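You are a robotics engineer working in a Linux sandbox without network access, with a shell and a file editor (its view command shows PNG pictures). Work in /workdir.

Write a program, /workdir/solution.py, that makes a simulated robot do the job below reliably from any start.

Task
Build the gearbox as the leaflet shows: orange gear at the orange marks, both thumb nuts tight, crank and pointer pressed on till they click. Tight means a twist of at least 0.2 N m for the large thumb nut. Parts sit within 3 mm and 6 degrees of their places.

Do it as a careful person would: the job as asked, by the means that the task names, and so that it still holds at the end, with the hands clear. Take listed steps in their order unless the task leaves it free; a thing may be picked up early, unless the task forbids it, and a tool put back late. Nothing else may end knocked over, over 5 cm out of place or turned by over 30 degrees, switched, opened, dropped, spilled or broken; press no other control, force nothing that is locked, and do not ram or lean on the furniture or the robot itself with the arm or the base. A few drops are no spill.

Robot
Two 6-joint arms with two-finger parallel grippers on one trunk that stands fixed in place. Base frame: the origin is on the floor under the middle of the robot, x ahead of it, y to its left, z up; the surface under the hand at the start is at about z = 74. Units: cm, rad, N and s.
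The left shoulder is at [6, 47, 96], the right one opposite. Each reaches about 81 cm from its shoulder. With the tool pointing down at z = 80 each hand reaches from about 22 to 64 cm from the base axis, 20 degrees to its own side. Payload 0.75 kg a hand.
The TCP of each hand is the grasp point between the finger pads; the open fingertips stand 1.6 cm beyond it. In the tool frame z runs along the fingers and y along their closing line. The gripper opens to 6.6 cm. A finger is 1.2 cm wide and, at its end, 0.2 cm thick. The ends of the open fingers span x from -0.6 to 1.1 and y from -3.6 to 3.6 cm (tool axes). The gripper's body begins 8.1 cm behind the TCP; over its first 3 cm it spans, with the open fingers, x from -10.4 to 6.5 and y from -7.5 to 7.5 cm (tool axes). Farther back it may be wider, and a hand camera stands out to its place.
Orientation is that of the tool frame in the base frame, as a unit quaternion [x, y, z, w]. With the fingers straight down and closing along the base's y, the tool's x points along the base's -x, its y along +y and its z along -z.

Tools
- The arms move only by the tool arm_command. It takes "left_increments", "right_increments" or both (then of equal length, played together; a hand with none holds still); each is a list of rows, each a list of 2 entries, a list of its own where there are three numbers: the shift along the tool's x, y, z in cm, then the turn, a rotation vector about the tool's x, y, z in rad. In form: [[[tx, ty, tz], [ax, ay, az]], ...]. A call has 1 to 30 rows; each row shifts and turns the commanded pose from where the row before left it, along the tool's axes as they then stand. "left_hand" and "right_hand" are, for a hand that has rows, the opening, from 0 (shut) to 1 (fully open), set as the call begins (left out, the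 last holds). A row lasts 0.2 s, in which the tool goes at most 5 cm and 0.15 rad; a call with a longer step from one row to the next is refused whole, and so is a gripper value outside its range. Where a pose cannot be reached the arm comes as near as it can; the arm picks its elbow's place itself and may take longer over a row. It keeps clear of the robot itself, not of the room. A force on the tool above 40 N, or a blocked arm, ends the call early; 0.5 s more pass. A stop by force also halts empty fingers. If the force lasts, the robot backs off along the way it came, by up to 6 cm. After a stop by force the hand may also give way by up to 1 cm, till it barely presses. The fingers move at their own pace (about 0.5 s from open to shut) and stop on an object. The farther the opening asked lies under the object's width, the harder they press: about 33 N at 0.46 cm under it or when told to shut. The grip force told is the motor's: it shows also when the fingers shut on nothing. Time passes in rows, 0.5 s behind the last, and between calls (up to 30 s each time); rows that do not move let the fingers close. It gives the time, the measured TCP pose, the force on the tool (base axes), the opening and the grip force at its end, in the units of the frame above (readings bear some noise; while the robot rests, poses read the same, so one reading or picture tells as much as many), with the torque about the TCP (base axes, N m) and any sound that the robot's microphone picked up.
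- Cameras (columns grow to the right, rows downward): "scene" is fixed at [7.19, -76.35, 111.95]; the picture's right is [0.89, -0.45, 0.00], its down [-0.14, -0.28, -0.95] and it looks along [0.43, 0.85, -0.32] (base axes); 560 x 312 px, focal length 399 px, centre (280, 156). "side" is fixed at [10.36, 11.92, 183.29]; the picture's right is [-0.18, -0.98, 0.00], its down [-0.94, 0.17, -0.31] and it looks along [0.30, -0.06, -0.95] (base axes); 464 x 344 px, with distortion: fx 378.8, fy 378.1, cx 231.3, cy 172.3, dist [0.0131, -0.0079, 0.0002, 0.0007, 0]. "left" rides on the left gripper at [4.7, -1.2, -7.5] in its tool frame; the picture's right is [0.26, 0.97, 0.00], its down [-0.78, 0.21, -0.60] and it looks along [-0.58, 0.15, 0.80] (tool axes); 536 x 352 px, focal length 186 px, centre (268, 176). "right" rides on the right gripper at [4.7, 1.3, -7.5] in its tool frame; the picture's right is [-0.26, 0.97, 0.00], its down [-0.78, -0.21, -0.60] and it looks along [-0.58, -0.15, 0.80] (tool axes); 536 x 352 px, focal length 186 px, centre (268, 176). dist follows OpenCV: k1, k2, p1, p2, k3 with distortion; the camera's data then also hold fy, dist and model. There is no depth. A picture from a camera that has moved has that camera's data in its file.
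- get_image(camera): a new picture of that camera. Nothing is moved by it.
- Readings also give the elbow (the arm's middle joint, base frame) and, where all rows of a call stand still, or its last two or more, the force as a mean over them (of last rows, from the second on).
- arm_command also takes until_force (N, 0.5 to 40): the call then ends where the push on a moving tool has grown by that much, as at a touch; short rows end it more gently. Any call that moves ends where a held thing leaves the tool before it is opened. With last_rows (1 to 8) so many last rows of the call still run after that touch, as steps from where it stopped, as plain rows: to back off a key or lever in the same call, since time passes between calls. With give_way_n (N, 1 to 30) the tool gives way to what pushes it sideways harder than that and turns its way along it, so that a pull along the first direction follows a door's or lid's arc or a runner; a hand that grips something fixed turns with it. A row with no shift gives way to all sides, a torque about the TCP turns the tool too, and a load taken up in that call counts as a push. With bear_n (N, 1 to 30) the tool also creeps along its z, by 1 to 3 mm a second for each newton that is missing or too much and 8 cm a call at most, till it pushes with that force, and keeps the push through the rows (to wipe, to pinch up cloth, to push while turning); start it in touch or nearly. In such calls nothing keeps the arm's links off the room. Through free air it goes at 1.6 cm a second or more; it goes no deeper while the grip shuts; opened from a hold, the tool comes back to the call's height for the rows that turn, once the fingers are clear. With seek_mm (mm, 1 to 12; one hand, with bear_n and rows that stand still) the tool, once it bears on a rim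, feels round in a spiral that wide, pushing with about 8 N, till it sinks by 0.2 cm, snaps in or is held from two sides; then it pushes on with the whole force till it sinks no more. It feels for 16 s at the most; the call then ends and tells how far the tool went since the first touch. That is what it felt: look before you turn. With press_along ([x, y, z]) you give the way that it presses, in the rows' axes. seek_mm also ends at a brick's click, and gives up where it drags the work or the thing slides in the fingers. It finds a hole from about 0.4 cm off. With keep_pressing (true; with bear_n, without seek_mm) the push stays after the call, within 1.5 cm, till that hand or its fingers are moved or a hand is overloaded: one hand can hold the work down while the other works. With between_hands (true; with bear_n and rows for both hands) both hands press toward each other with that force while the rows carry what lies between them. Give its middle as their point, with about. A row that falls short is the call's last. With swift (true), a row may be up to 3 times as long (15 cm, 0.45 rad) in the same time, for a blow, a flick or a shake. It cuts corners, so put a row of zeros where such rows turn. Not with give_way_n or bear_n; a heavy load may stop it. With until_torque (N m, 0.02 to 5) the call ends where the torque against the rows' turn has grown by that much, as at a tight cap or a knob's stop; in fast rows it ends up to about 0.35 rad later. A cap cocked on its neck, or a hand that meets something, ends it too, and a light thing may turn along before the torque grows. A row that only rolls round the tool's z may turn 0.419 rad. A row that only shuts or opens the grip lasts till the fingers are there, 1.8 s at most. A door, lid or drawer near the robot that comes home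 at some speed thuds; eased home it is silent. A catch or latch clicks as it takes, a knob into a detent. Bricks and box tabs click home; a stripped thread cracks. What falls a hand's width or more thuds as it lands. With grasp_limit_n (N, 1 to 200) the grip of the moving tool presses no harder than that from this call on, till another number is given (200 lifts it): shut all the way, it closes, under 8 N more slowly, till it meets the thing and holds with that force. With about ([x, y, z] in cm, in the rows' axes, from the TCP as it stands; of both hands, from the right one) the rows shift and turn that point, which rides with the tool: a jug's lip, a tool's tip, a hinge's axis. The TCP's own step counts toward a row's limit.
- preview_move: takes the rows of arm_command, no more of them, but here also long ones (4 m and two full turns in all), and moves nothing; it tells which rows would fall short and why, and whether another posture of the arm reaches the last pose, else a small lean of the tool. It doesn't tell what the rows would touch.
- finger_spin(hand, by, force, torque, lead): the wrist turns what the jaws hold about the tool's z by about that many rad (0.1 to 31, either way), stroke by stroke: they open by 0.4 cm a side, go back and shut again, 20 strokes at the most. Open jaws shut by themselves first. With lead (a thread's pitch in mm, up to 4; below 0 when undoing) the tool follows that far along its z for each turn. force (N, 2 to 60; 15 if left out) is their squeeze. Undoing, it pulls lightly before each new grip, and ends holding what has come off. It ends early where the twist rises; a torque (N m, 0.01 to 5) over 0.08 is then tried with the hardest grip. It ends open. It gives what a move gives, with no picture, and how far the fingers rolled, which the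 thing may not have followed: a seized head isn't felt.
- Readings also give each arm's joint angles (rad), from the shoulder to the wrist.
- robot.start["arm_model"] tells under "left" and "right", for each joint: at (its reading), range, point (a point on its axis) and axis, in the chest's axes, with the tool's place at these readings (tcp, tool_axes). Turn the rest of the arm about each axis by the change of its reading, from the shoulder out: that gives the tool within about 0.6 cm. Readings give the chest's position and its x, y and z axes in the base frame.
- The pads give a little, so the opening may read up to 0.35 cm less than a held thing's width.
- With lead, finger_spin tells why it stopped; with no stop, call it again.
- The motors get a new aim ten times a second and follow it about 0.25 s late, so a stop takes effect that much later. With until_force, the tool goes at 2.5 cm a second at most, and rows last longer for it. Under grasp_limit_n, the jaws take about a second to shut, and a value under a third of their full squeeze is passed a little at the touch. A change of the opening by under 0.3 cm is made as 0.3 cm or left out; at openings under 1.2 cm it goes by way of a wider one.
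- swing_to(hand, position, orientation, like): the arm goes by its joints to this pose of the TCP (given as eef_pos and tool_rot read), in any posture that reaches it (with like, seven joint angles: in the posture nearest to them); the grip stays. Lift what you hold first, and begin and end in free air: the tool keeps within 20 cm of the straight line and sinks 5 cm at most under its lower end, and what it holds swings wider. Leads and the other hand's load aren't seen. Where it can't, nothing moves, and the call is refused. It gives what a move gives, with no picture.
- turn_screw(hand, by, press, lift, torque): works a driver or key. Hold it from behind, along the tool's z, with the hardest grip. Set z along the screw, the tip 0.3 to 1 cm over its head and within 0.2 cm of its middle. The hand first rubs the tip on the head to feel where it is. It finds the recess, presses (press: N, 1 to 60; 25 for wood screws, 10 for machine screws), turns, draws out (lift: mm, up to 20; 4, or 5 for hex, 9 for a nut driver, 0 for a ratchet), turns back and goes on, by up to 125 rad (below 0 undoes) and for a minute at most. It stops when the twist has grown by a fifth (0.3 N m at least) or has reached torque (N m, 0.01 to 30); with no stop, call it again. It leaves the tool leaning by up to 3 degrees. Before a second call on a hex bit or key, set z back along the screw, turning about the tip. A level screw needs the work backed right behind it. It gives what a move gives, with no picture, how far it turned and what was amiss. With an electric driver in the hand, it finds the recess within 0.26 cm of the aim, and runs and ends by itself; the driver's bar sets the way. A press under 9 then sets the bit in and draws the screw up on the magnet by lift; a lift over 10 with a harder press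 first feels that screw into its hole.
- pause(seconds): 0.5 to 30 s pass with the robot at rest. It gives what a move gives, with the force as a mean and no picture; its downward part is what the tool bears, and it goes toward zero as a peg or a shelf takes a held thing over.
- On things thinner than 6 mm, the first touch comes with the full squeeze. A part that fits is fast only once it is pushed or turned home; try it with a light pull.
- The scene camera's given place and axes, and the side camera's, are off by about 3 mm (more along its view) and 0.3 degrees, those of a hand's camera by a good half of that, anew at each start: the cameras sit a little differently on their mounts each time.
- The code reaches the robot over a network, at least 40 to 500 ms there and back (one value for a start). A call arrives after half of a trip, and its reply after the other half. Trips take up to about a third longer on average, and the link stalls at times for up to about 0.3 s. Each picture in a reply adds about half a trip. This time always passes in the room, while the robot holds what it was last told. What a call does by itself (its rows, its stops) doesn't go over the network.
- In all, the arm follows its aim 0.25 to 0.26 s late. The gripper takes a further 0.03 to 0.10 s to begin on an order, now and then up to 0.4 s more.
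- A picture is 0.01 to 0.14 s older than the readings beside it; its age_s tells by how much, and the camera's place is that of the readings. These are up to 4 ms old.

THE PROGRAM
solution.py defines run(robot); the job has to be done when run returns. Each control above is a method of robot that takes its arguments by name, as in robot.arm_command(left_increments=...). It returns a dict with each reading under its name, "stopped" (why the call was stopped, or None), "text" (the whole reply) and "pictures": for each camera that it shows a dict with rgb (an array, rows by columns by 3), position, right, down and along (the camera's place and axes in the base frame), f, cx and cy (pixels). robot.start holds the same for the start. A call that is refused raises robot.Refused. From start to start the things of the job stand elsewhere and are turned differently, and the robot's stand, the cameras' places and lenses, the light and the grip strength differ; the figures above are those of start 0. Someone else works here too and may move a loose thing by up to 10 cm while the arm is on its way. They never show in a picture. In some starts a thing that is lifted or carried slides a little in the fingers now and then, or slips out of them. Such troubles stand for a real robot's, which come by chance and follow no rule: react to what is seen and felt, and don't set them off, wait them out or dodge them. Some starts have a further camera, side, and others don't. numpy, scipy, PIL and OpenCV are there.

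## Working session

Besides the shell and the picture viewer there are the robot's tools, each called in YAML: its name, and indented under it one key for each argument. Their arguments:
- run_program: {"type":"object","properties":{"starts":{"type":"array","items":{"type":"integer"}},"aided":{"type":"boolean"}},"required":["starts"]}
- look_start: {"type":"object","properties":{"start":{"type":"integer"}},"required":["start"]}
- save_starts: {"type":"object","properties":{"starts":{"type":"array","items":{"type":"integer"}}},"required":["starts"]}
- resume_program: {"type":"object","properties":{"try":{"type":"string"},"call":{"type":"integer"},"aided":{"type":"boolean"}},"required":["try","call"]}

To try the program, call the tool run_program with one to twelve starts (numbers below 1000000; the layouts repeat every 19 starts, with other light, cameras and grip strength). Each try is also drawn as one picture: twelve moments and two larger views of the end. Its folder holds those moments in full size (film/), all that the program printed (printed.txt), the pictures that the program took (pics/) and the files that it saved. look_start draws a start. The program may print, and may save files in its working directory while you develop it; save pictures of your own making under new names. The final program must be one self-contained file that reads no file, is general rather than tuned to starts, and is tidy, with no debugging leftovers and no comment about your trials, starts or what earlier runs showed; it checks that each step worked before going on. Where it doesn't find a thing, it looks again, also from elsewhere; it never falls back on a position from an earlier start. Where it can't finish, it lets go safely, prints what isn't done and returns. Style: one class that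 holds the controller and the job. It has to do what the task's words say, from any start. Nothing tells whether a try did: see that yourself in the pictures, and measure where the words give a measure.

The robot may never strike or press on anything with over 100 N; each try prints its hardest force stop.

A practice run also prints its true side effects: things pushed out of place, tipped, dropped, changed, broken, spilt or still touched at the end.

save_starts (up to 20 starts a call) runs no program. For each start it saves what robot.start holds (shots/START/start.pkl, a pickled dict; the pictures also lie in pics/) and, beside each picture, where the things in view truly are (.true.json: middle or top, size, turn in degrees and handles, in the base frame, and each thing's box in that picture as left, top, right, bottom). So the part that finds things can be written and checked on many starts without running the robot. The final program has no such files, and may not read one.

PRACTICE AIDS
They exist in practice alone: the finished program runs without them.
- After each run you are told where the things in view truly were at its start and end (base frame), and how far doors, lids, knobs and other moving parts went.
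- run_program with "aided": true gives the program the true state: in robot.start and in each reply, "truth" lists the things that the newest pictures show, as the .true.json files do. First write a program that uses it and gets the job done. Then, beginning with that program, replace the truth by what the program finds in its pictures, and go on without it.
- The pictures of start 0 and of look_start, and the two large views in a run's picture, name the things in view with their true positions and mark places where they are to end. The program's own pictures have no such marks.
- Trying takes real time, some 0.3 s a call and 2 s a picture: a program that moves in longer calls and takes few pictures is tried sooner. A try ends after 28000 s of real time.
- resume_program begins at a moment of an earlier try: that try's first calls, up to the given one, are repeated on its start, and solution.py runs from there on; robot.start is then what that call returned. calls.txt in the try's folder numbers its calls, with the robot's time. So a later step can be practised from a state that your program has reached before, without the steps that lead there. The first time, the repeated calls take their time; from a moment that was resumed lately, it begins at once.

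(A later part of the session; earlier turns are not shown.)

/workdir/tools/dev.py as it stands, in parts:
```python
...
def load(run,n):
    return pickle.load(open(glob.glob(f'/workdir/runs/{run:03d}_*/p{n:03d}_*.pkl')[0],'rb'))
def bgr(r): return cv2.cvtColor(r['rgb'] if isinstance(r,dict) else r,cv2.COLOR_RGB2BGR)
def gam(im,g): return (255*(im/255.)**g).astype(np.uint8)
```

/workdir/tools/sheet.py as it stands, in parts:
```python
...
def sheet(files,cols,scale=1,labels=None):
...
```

View /workdir/view/a.png

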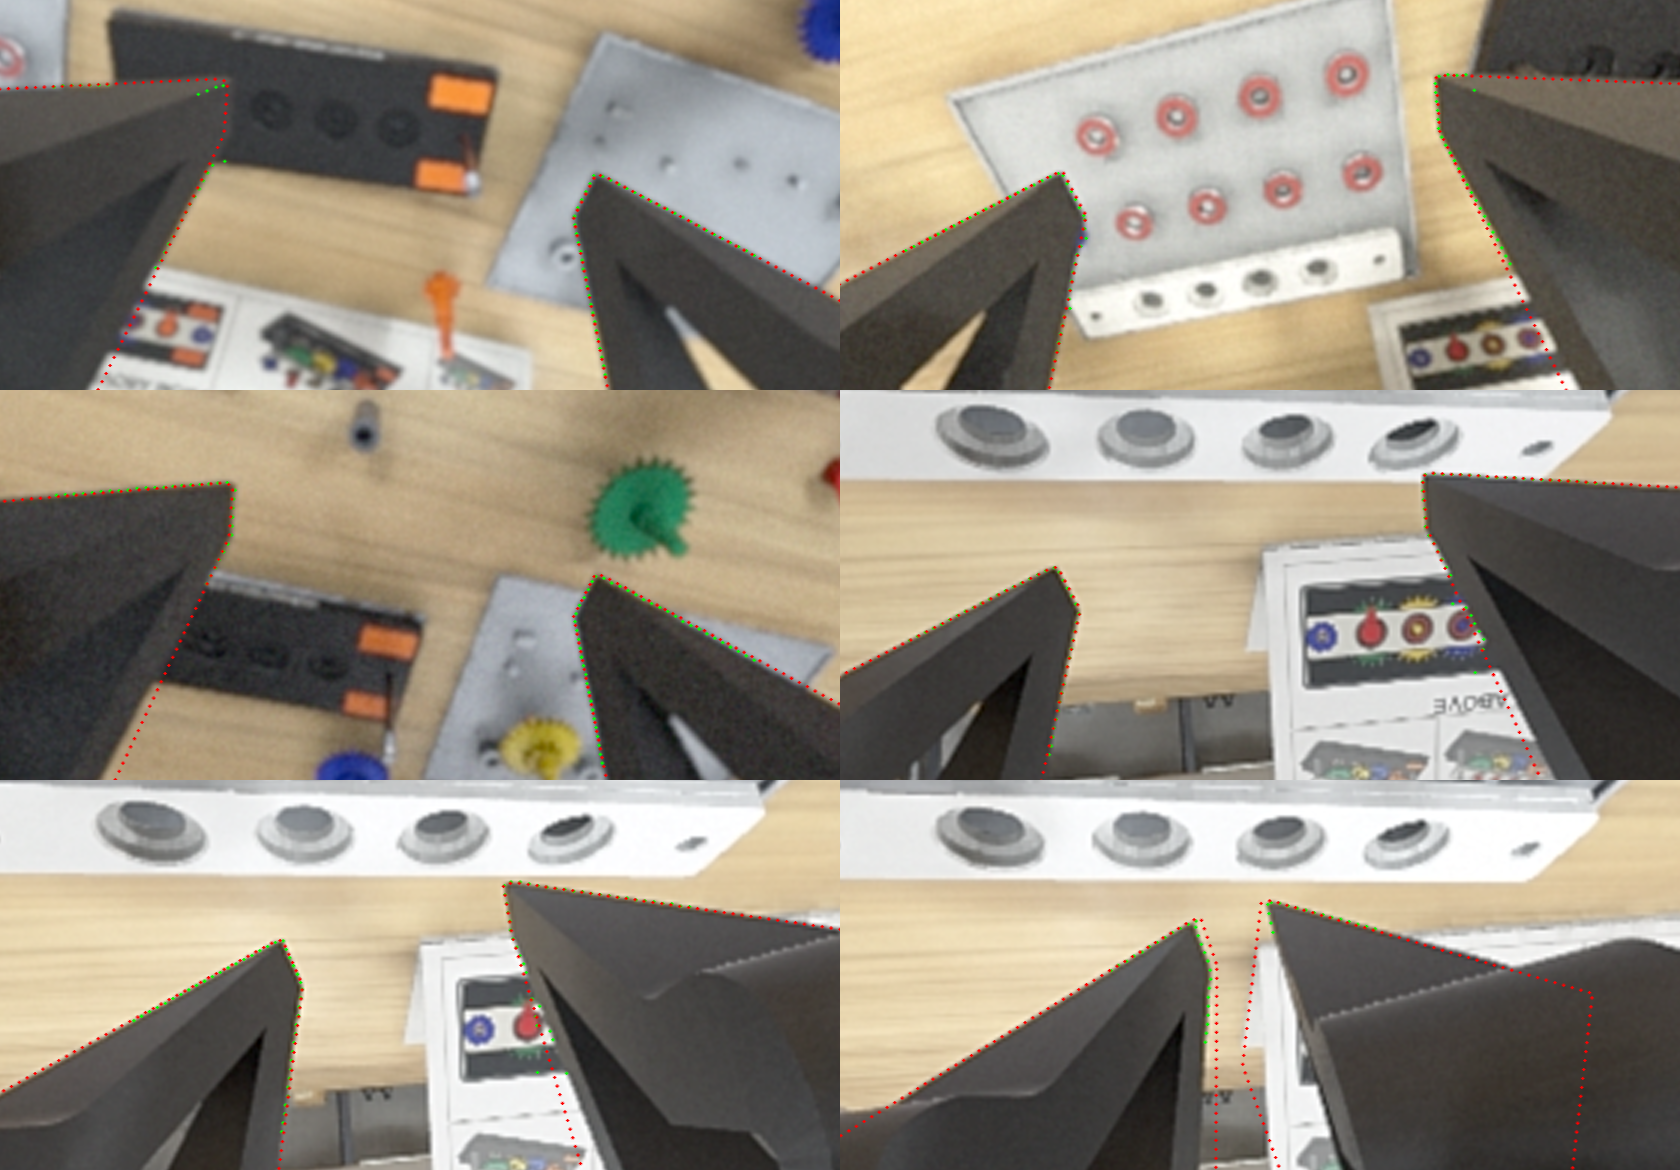

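```bash
cd /workdir; ls; ls tools src runs; cat tools/dev.py; cat src/geo.py
```

```text
pics
runs
shots
solution.py
src
start0
tools
view
runs:
002_start0
003_start0
004_start9
005_start9
006_start0
006_start12
006_start3
006_start9

src:
geo.py

tools:
__pycache__
dev.py
plot.py
sheet.py
up.py
vis.py
import numpy as np, time, os, pickle, cv2
from scipy.spatial.transform import Rotation as Rot
np.set_printoptions(precision=3,suppress=True,linewidth=200)
DOWN=np.array([[-1.,0,0],[0,1,0],[0,0,-1]])
def rv(v): return Rot.from_rotvec(v).as_matrix()
def lg(R): return Rot.from_matrix(R).as_rotvec()
def tool(yaw,tilt=0,roll=0):
    "yaw: heading in which the fingers lean; tilt: lean from straight down"
    return rv([0,0,np.radians(yaw)])@rv([0,-np.radians(tilt),0])@DOWN@rv([np.radians(roll),0,0])
SH={'left':np.array([6,47.]),'right':np.array([6,-47.])}
def radial(h,p):
    d=np.asarray(p)[:2]-SH[h]; return np.degrees(np.arctan2(d[1],d[0]))
class Dev:
    def __init__(s,robot):
        s.r=robot; s.last=robot.start; s.n=0; s.log=[]
        s.cmd={h:s.pose(h) for h in('left','right')}
    def pose(s,h): return np.array(s.last[h+'_eef_pos']),Rot.from_quat(s.last[h+'_tool_rot']).as_matrix()
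    def rows(s,h,p,R,v=4.,w=.13,n=None):
        p0,R0=s.cmd[h]; p=np.asarray(p,float); d=lg(R0.T@R)
        n=n or max(1,int(np.ceil(max(np.linalg.norm(p-p0)/v,np.linalg.norm(d)/w))))
        out=[]
        for k in range(n):
            Rk=R0@rv(d*k/n); out.append([(Rk.T@(p-p0)/n).tolist(),(d/n).tolist()])
        s.cmd[h]=(p,R); return out
    def send(s,h,rows,**kw):
        for i in range(0,len(rows),30):
            s.last=s.r.arm_command(**{h+'_increments':rows[i:i+30]},**kw)
            if s.last['stopped']: print('STOP',s.last['stopped']); break
        return s.last
    def go(s,h,p,R=None,v=4.,w=.13,hold=1,grip=None,**kw):
        R=s.cmd[h][1] if R is None else R
        if grip is not None: kw[h+'_hand']=grip
        return s.send(h,s.rows(h,p,R,v,w)+[[[0,0,0],[0,0,0]]]*hold,**kw)
    def err(s,h):
        p,R=s.pose(h); return p-s.cmd[h][0],np.degrees(lg(R@s.cmd[h][1].T))
    def show(s,h,tag=''):
        e=s.err(h); print(tag,'t',s.last['time'],'p',s.pose(h)[0],'err',e[0],e[1],'F',s.last[h+'_wrist_force'],'open',s.last[h+'_opening'])
    def pic(s,c,tag=''):
        r=s.r.get_image(camera=c); P=r['pictures'][c]; s.n+=1
        rec=dict(P,cam=c,tag=tag,read={k:v for k,v in s.last.items() if k not in('pictures','text','truth','arm_model')},truth=r.get('truth'),cmd=dict(s.cmd))
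        pickle.dump(rec,open(f'p{s.n:03d}_{c}_{tag}.pkl','wb')); return rec

L1=np.hypot(30,6); A1=np.arctan2(6,30); L2=30.; L3=20.
def Rz(a): return rv([0,0,a])
def Ry(a): return rv([0,a,0])
S3={'left':np.array([6,47.,96]),'right':np.array([6,-47.,96])}
def fk(h,q):
    R=Rz(q[0])@Ry(q[1]); p=S3[h]+R@[6,0,30]
    R=R@Ry(q[2]); p=p+R@[0,0,L2]
    R=R@Rz(q[3])@Ry(q[4])@Rz(q[5])
    return p+R@[0,0,L3],R
def ik(h,p,R,near=None):
    w=np.asarray(p)-R[:,2]*L3-S3[h]; r=np.hypot(w[0],w[1]); D=np.hypot(r,w[2])
    c=(D*D-L1*L1-L2*L2)/(2*L1*L2)
    if abs(c)>1: return None
    e=np.arccos(c); a=np.arctan2(r,w[2])-np.arctan2(L2*np.sin(e),L1+L2*c)
    q0=np.arctan2(w[1],w[0]); q1=a-A1; q2=e+A1
    M=(Rz(q0)@Ry(q1+q2)).T@R
    q4=np.arccos(np.clip(M[2,2],-1,1)); q3=np.arctan2(M[1,2],M[0,2]); q5=np.arctan2(M[2,1],-M[2,0])
    return np.array([q0,q1,q2,q3,q4,q5])
def qread(h,r):
    q=np.array(r[h+'_joint angles'])[[0,1,3,4,5,6]]
    return q*([-1,1,1,-1,1,-1] if h=='left' else 1)
def qlike(h,q):
    q=np.array(q)*([-1,1,1,-1,1,-1] if h=='left' else 1); return np.insert(q,2,0).tolist()
def rpose(h,r): return np.array(r[h+'_eef_pos']),Rot.from_quat(r[h+'_tool_rot']).as_matrix()
def _swing(s,h,p,R):
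    q=ik(h,p,R)
    s.last=s.r.swing_to(hand=h,position=list(map(float,p)),orientation=Rot.from_matrix(R).as_quat().tolist(),like=qlike(h,q))
    s.cmd[h]=(np.array(p,float),R); return s.last
Dev.swing=_swing
import glob
def load(run,n):
    return pickle.load(open(glob.glob(f'/workdir/runs/{run:03d}_*/p{n:03d}_*.pkl')[0],'rb'))
def bgr(r): return cv2.cvtColor(r['rgb'] if isinstance(r,dict) else r,cv2.COLOR_RGB2BGR)
def gam(im,g): return (255*(im/255.)**g).astype(np.uint8)
from types import SimpleNamespace as Record

import cv2
import numpy as np
from scipy.spatial import ConvexHull
from scipy.spatial.transform import Rotation

cv2.setNumThreads(1)
UP = np.array([0., 0., 1.])


def turn(vector):
    """Rotation matrix of a rotation vector."""
    return cv2.Rodrigues(np.asarray(vector, float).reshape(3))[0]


def turn_vector(rot):
    return Rotation.from_matrix(rot).as_rotvec()


def frame(place=(0, 0, 0), rot=None):
    out = np.eye(4)
    out[:3, 3] = place
    if rot is not None:
        out[:3, :3] = rot
    return out


def twist(six):
    return frame(six[:3], turn(six[3:]))


def inverse(f):
    return frame(-f[:3, :3].T @ f[:3, 3], f[:3, :3].T)


def apply(f, points):
    return np.asarray(points) @ f[:3, :3].T + f[:3, 3]


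def ring(radius, centre=(0, 0), count=24):
    angle = np.arange(count) * 2 * np.pi / count
    radius = radius * (1 + np.pi ** 2 / (3 * count ** 2))
    return np.add(centre, radius * np.c_[np.cos(angle), np.sin(angle)])


def rounded(half_length, half_width, radius, centre=(0, 0)):
    corner = ring(radius, count=16)
    points = [corner + [x, y * (half_width - radius)]
              for x in np.linspace(radius - half_length, half_length - radius, 7) for y in (-1, 1)]
    points = np.vstack(points)
    outer = (np.abs(points[:, 0]) > half_length - radius - 1e-6) | (np.abs(points[:, 1]) > half_width - 1e-3)
    return points[outer & (np.abs(points[:, 1]) > half_width - radius - 1e-6)] + centre


def solid(colour, *layers, sign=1, sigma=1., hides=True):
    """Convex hull of outlines, each given as (points, height)."""
    points = np.vstack([np.c_[outline, np.full(len(outline), z)] for outline, z in layers])
    flat = len(layers) == 1
    planes = None if flat or not hides else np.unique(ConvexHull(points).equations.round(5), axis=0)
    return Record(points=points, planes=planes, colour=colour, sign=sign, sigma=sigma, flat=flat)


def cylinder(colour, radius, low, high, centre=(0, 0), chamfer=(0, 0), **more):
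    layers = [(ring(radius, centre), low + chamfer[0]), (ring(radius, centre), high - chamfer[1])]
    layers += [(ring(radius - c, centre), z) for c, z in zip(chamfer, (low, high)) if c]
    return solid(colour, *layers, **more)


def ramp(value, low, high):
    return np.clip((value - low) / (high - low), 0, 1)


WOOD = np.array([210., 181., 131.])


def wood_gain(rgb):
    """Gains per channel that bring the table top in a picture to its standard colour."""
    pixels = rgb[::3, ::3].reshape(-1, 3).astype(float) + 4
    x, y = np.log(pixels[:, 0] / pixels[:, 1]), np.log(pixels[:, 1] / pixels[:, 2])
    wood = (x > .03) & (x < .35) & (y > .18) & (y < .6) & (pixels[:, 0] > 110) & (pixels[:, 0] < 256)
    return (WOOD + 4) / np.median(pixels[wood], axis=0) if wood.sum() > 400 else None


def colour_maps(rgb):
    """For each colour a picture that is higher on things of that colour than around them."""
    r, g, b = cv2.split(cv2.log(cv2.GaussianBlur(rgb, (0, 0), .8) + 6))
    x, y = r - g, g - b
    lit = ramp(np.maximum(r, np.maximum(g, b)), 3.3, 3.7)
    return {
        'orange': lit * ramp(x, .25, .5) * ramp(y - .35 * x, .1, .3),
        'yellow': lit * ramp(y, .5, .85) * ramp(x, .42, .3) * ramp(x, -.35, -.2),
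        'green': lit * ramp(x, -.08, -.45) * ramp(y, -.15, .05),
        'blue': lit * ramp(y, -.15, -.6) * ramp(x, .25, .1),
        'red': lit * ramp(x, .35, .75) * ramp(y - .35 * x, .15, -.05) * ramp(y, -.3, -.18),
        'seal': lit * ramp(x - np.abs(y), .03, .3),
        'dark': -1.2 * r,
        'white': 2.5 * b,
    }


def project(view, points):
    """Pixels of points that are given in the camera's frame."""
    return view.f * points[:, :2] / np.maximum(points[:, 2:], .05) + view.centre


def pick(picture, pixels):
    pixels = pixels.astype(np.float32)
    return cv2.remap(picture, pixels[..., 0], pixels[..., 1], cv2.INTER_LINEAR, borderMode=cv2.BORDER_REPLICATE)


def hull(view, points):
    """The corners of a convex thing's outline: their numbers and their pixels."""
    ahead = np.flatnonzero(points[:, 2] > .8)
    if len(ahead) < 3:
        return ahead[:0], np.zeros((0, 2))
    pixels = project(view, points[ahead])
    order = cv2.convexHull(pixels.astype(np.float32), returnPoints=False)[:, 0]
    return ahead[order], pixels[order]


def fill(mask, pixels, value=1):
    if len(pixels) > 2:
        cv2.fillConvexPoly(mask, np.round(np.clip(pixels, -2e4, 2e4) * 8).astype(np.int32), value, shift=3)


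def outline(view, solids, to_camera, step=3.):
    """Points on the outline of a thing: in its own frame, with their normals in the picture."""
    shapes, filled = [], {}
    for part in solids:
        if part.colour is not None:
            order, pixels = hull(view, apply(to_camera, part.points))
            if len(order) > 2 and not (part.flat and (to_camera[:3, 2] @ apply(to_camera, part.points[0])) > 0):
                shapes.append((part, order, pixels))
                if not part.flat:
                    fill(filled.setdefault(part.colour, np.zeros(view.free.shape, np.uint8)), pixels, 255)
    rows = []
    for part, order, pixels in shapes:
        side = np.roll(pixels, -1, 0) - pixels
        length = np.linalg.norm(side, axis=1) + 1e-9
        ends = np.cumsum(length)
        at = np.arange(step / 2, min(ends[-1], 6000), step)
        k = np.searchsorted(ends, at)
        share = 1 - (ends[k] - at) / length[k]
        first, second = part.points[order[k]], part.points[np.roll(order, -1)[k]]
        depth = apply(to_camera, first)[:, 2], apply(to_camera, second)[:, 2]
        weight = (share * depth[0] / (share * depth[0] + (1 - share) * depth[1]))[:, None]
        pixel = pixels[k] + share[:, None] * side[k]
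        normal = side[k][:, ::-1] * [1, -1] / length[k][:, None]
        keep = (pixel > 3).all(1) & (pixel < np.array(view.free.shape[::-1]) - 4).all(1)
        if keep.any() and not part.flat:
            keep &= pick(filled[part.colour], (pixel + 1.8 * normal)[None])[0] < 100
        count = keep.sum()
        rows.append(((first + weight * (second - first))[keep], part.sign * normal[keep],
                     np.full(count, part.colour), np.full(count, part.sigma)))
    if not rows:
        return Record(points=np.zeros((0, 3)), normals=np.zeros((0, 2)), colours=np.zeros(0, str), sigmas=np.zeros(0))
    return Record(**dict(zip(('points', 'normals', 'colours', 'sigmas'), map(np.concatenate, zip(*rows)))))


def select(record, keep):
    return Record(**{name: value[keep] for name, value in vars(record).items()})


def hidden(solids, eye, points, margin=0.):
    """Which of the points lie behind one of the solids, seen from the eye (all in the solids' frame)."""
    out = np.zeros(len(points), bool)
    rays = points - eye
    for part in solids:
        if part.planes is not None:
            slope = rays @ part.planes[:, :3].T
            with np.errstate(divide='ignore', invalid='ignore'):
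                cross = (margin - part.planes[:, 3] - part.planes[:, :3] @ eye) / slope
            enter = np.where(slope < 0, cross, 0).max(1)
            leave = np.where(slope >= 0, cross, 1).min(1)
            out |= (enter < np.minimum(leave, .975)) & (enter > 0)
    return out


def find_edges(view, pixels, normals, colours, reach):
    """How far along its normal each point's edge lies, and how clear it is."""
    offsets = np.arange(-reach - 4, reach + 5.)
    along = normals[:, ::-1] * [1, -1]
    lines = pixels[:, None] + offsets[None, :, None] * normals[:, None]
    level = np.zeros(lines.shape[:2], np.float32)
    for colour in set(colours):
        mine = colours == colour
        level[mine] = pick(view.maps[colour], lines[mine])
    score = (level[:, 2:-6] + level[:, 3:-5] - level[:, 5:-3] - level[:, 6:-2]) / 2
    free = pick(view.free, lines) > 200
    score = np.minimum(score, .9) * (free[:, 4:-4] & free[:, 2:-6] & free[:, 6:-2]) + .01 * score
    best = np.argmax(score * np.exp(-.5 * (offsets[4:-4] / reach) ** 2), 1)
    rows = np.arange(len(pixels))
    clear, coarse = score[rows, best], offsets[4:-4][best]
    fine = np.arange(-3, 3.1, .5)
    lines = pixels[:, None] + (coarse[:, None] + fine)[..., None] * normals[:, None]
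    rgb = sum(pick(view.rgb, lines + shift * along[:, None]) for shift in (-.7, .7))
    change = rgb[:, 1:4].sum(1) - rgb[:, -4:-1].sum(1)
    slope = np.maximum(np.einsum('nkc,nc->nk', rgb[:, :-2] - rgb[:, 2:], change), 0)
    slope = np.maximum(slope - .5 * slope.max(1, keepdims=True), 0) + 1e-9
    return coarse + slope @ fine[1:-1] / slope.sum(1), clear
```

```bash
cd /workdir; cat tools/vis.py; cat /tmp/fing.py; cat solution.py; cat tools/sheet.py
```

```text
import sys; sys.path.insert(0,'/workdir/tools'); sys.path.insert(0,'/workdir/src')
from dev import *
from sheet import *
from geo import *
from scipy.optimize import least_squares
def finger_solids(opening,g=None):
    out=[]
    for s in (-1,1):
        y=opening/2
        for pts in ([(.9,0,1.55),(-.1,0,1.55),(.9,.25,1.55),(-.1,.25,1.55),(2.6,0,-4.9),(2.6,1.9,-4.9),(-1.3,0,-5.9),(-1.3,1.9,-5.9)],
                    [(x,yy,z) for x,z in [(2.4,-4.5),(3.05,-5.2),(3.2,-5.7),(2.9,-6.3),(2.4,-6.5),(-.8,-6.3)] for yy in (0,2.0)],
                    [(x,yy,z) for x,z in [(2.6,-6.3),(2.2,-8),(-.6,-8),(-.6,-6.3)] for yy in (0,2.0)]):
            P=np.array(pts,float); P[:,1]=s*(P[:,1]+y); out.append(P)
    return out
def mkview(r,h=None,read=None):
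    h=h or r['cam']; read=read or r['read']
    v=Record(f=r['f'],centre=np.array([r['cx'],r['cy']])-.5,hand=h)
    g=wood_gain(r['rgb']); g=np.ones(3) if g is None else g
    v.raw=r['rgb']; v.rgb=(r['rgb']*g).astype(np.float32); v.maps=colour_maps(v.rgb)
    v.cam=frame(r['position'],Rotation.from_matrix(np.array([r['right'],r['down'],r['along']]).T).as_matrix())
    v.tool=frame(*rpose(h,read)); v.mount=inverse(v.tool)@v.cam; v.opening=read[h+'_opening']; v.q=qread(h,read)
    m=np.zeros(r['rgb'].shape[:2],np.uint8)
    for P in finger_solids(v.opening): fill(m,hull(v,apply(inverse(v.mount),P))[1],255)
    v.fingers=m; m=cv2.dilate(m,np.ones((9,9),np.uint8)); m[240:]=255; v.free=255-m
    return v
def draw(v,items,scale=3,crop=(0,0,536,240),g=.7):
    im=cv2.resize(gam(bgr(v.raw),g),None,fx=scale,fy=scale,interpolation=cv2.INTER_CUBIC)
    for px,col in items:
        for p in px: cv2.circle(im,tuple(np.round((p+.5)*scale*8-4).astype(int)),8,col,-1,cv2.LINE_AA,3)
    x0,y0,x1,y1=[int(c*scale) for c in crop]; return im[y0:y1,x0:x1]

def sdist(view,part,tc,e):
    o,px=hull(view,apply(tc,part.points))
    if len(px)<3: return np.zeros(len(e))
    s=np.roll(px,-1,0)-px; L=np.linalg.norm(s,axis=1); k=L>1e-4; n=s[k][:,::-1]*[1,-1]/L[k][:,None]
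    return ((e[:,None]-px[k][None])*n[None]).sum(2).max(1)
def measure(view,solids,tc,reach,step=3.,others=(),minclear=.15):
    "per solid: found edge pixels"
    for k,s in enumerate(solids): s._sig=s.sigma; s.sigma=float(k)
    o=outline(view,solids,tc,step)
    for s in solids: s.sigma=s._sig
    if not len(o.points): return {},np.zeros((0,2))
    eye=inverse(tc)[:3,3]; keep=~hidden(solids,eye,o.points,-.02)
    for so,tco in others:
        rel=inverse(tco)@tc; keep&=~hidden(so,inverse(tco)[:3,3],apply(rel,o.points),.15)
    o=select(o,keep); px=project(view,apply(tc,o.points))
    if not len(px): return {},px
    d,c=find_edges(view,px,o.normals,o.colours,reach); e=px+d[:,None]*o.normals; ok=c>minclear
    return {int(k):e[ok&(o.sigmas==k)] for k in set(o.sigmas[ok])},px
def bundle(views,build,g0,gs,poses,tc_of,ps,reaches,verbose=True,step=3.,others=None):
    """g: shape parameters (prior sigma gs); poses: per view parameters (prior sigma ps); tc_of(i,x)"""
    g=np.array(g0,float); g0=g.copy(); gs=np.array(gs,float); X=[np.array(p,float) for p in poses]; ps=np.array(ps,float); m=len(ps); G=len(g)
    for reach in reaches:
        M=[measure(v,build(g,i),tc_of(i,X[i]),reach,step,others(i,X[i]) if others else ())[0] for i,v in enumerate(views)]
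        def res(i,so,x):
            tc=tc_of(i,x); return np.concatenate([sdist(views[i],so[k],tc,e)/so[k].sigma for k,e in M[i].items()]+[np.zeros(0)])
        for it in range(2):
            H=np.zeros((G+m*len(views),)*2); b=np.zeros(len(H)); H[:G,:G]=np.diag(1/np.maximum(gs,1e-6)**2); b[:G]=-(g-g0)/np.maximum(gs,1e-6)**2; R=[]
            cache={}
            def B(j,i):
                key=(j,getattr(views[i],'key',0))
                if key not in cache: cache[key]=build(g+(np.eye(G)[j]*2e-3 if j>=0 else 0),i)
                return cache[key]
            for i in range(len(views)):
                so=B(-1,i); r=res(i,so,X[i]); R.append(r)
                J=[(res(i,B(j,i),X[i])-r)/2e-3 if gs[j]>0 else 0*r for j in range(G)]+[(res(i,so,X[i]+np.eye(m)[j]*2e-4)-r)/2e-4 for j in range(m)]
                J=np.array(J).T.reshape(len(r),G+m); c=max(.5,reach/5); w=1/(1+(r/c)**2)/c**2*.25
                idx=np.r_[np.arange(G),G+m*i+np.arange(m)]
                H[np.ix_(idx,idx)]+=J.T@(J*w[:,None]); b[idx]-=J.T@(w*r)
                H[idx[G:],idx[G:]]+=1/ps**2; b[idx[G:]]-=X[i]/ps**2
            d=np.linalg.solve(H,b); g+=d[:G]
            for i in range(len(views)): X[i]+=d[G+m*i:G+m*i+m]
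        if verbose: print(reach,'med|r|',round(float(np.median(np.abs(np.concatenate(R)))),3),g)
    return g,X,M,R,np.sqrt(np.diag(np.linalg.inv(H)))
def overlay(v,solids,tc,M,scale=3,crop=(0,0,536,240),others=()):
    px=measure(v,solids,tc,3,3.,others)[1]
    return draw(v,[(np.vstack(list(M.values())+[np.zeros((0,2))]),(0,255,0)),(px,(0,0,255))],scale,crop)
import sys; sys.path.insert(0,'tools')
from vis import *
V=[]
for s in range(19):
    st=pickle.load(open(f'shots/{s}/start.pkl','rb'))
    for h in('left','right'): V.append(mkview(st['pictures'][h],h,st))
for n in (36,37,38,39,40,41): V.append(mkview(load(4,n)))
for v in V:
    v.free[:]=0; v.key=v.opening
    for s in(-1,1):
        c=project(v,apply(inverse(v.mount),np.array([[.4,s*v.opening/2,1.5]])))[0]; cv2.circle(v.free,tuple(c.astype(int)),60 if v.opening>3 else 35,255,-1)
    v.maps={'dark':v.maps['dark']}; v.rgb=v.rgb.astype(np.float32)
def build(g,i):
    xa,xb,z,t,xo,yo,xf,yi=g; out=[]
    for s in(-1,1):
        P=np.array([(xa,yi,z),(xb,yi,z),(xa,t,z),(xb,t,z),(xo,0,-4.5),(xo,yo,-4.5),(xf,0,-4.5),(xf,yo,-4.5)],float); P[:,1]=s*(P[:,1]+V[i].opening/2)
        out.append(Record(points=P,planes=None,colour='dark',sign=1,sigma=1.,flat=False))
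    return out
tc=lambda i,x: inverse(twist(np.r_[x,0,0,0])@V[i].mount)
g,X,M,R,sd=bundle(V,build,[.9,-.1,1.55,.2,2.4,1.8,-1.,0],[.5,.5,.3,.1,.5,.5,.5,.1],[np.zeros(3)]*len(V),tc,[.15]*3,[14,10,6,4,3])
print(sd[:8])
for i,v in enumerate(V): 
    if i<12 or i>=38: print(v.hand,v.mount[:3,3],X[i],v.mount[:3,3]+X[i],len(R[i]),np.median(np.abs(R[i])).round(2))
X=np.array(X); print(X[:38:2].mean(0),X[1:38:2].mean(0),X[:38].std(0))
cv2.imwrite('view/a.png',sheet([overlay(V[i],build(g,i),tc(i,X[i]),M[i],3,(130,90,410,220)) for i in (0,7,24,38,40,43)],2))
import sys; sys.path.insert(0,'/workdir/tools')
from dev import *
def run(robot):
    t0=time.time()
    d=Dev(robot); T=robot.start['truth']; rng=np.random.default_rng(1)
    base=[t for t in T if t['name']=='gearbox base'][0]; B=np.array(base['centre']); B[2]=76
    bear=np.mean([t['centre'] for t in T if 'red' in t['name']],0)
    def views(h,t,n,tag):
        k=0
        for it in range(500):
            tt=t+[rng.uniform(-3,3),rng.uniform(-5,5),0]
            R=tool(radial(h,tt)+rng.uniform(-60,60),rng.uniform(0,35),rng.uniform(-8,8))
            p=tt-R@[rng.uniform(-3,1),0,rng.uniform(13,20)]
            q=ik(h,p,R)
            if q is None or q[2]<.6 or q[4]<.35 or p[2]<89: continue
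            d.swing(h,p,R); d.last=robot.pause(seconds=.5); d.pic(h,tag); k+=1
            if k==n: break
    d.swing('right',[30,-40,103],tool(10))
    views('left',B,14,'base')
    d.swing('left',[30,40,103],tool(-10))
    views('right',B,8,'base'); views('right',bear,10,'bear')
    for hold in (0,3):
      for i in range(6):
        d.go('right',d.cmd['right'][0]+[0,0,1e-3],hold=hold); d.show('right',hold); print(d.last['right_joint angles'])
    print('real',t0,time.time())
import cv2,numpy as np,sys
def sheet(files,cols,scale=1,labels=None):
    ims=[cv2.imread(f) if isinstance(f,str) else f for f in files]
    ims=[cv2.resize(i,None,fx=scale,fy=scale,interpolation=cv2.INTER_CUBIC) for i in ims]
    h=max(i.shape[0] for i in ims); w=max(i.shape[1] for i in ims)
    rows=(len(ims)+cols-1)//cols
    out=np.zeros((rows*h,cols*w,3),np.uint8)
    for k,i in enumerate(ims):
        r,c=divmod(k,cols); out[r*h:r*h+i.shape[0],c*w:c*w+i.shape[1]]=i
        if labels: cv2.putText(out,str(labels[k]),(c*w+5,r*h+20),0,0.6,(0,255,255),2)
    return out
```

```bash
cd /workdir; ls start0/pics pics view shots/0 shots/0/pics; python -c "
import sys; sys.path.insert(0,'tools')
from dev import *
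from sheet import *
ims=[cv2.imread(f'start0/pics/000_{c}.png') for c in ('scene','side','left','right')]
cv2.imwrite('view/a.png',sheet(ims,2,1.5))
"
```

```text
pics:

shots/0:
pics
start.pkl

shots/0/pics:
000_left.json
000_left.png
000_left.true.json
000_right.json
000_right.png
000_right.true.json
000_scene.json
000_scene.png
000_scene.true.json
000_side.json
000_side.png
000_side.true.json

start0/pics:
000_left.json
000_left.png
000_right.json
000_right.png
000_scene.json
000_scene.png
000_side.json
000_side.png

view:
a.png
b.png
s0_left.png
s0_right.png
s0_scene.png
s0_side.png
scene0.png
scene1.png
scene2.png
side0.png
side1.png
side2.png
top7.png
top9.png
```

View /workdir/view/a.png

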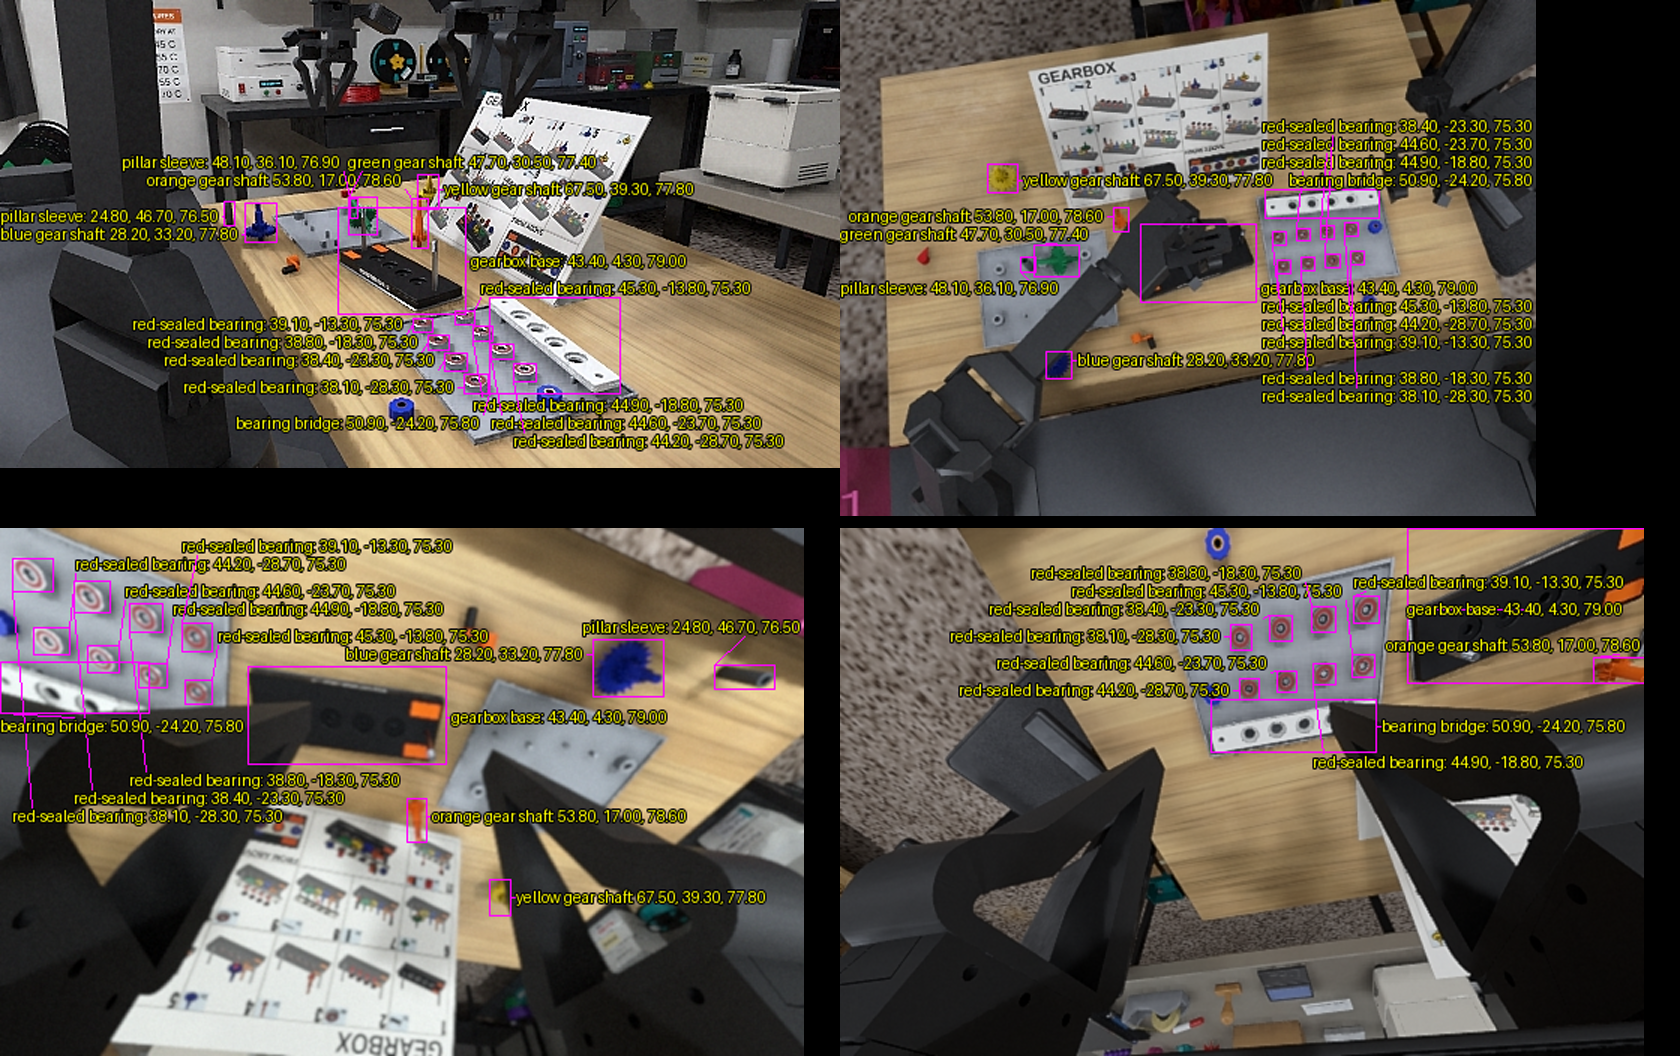

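```bash
cd /workdir; python -c "
import sys; sys.path.insert(0,'tools')
from dev import *
from sheet import *
ns=[1,2,3,4,5,6,7,8,9,10,11,12,13,14,16,17,18,20,21,22,23,24,25,26]
ims=[gam(bgr(load(4,n)),.75)[:200,100:436] for n in ns]
cv2.imwrite('view/a.png',sheet(ims,4,1.4,ns))
"
```

```text
(no output)
```

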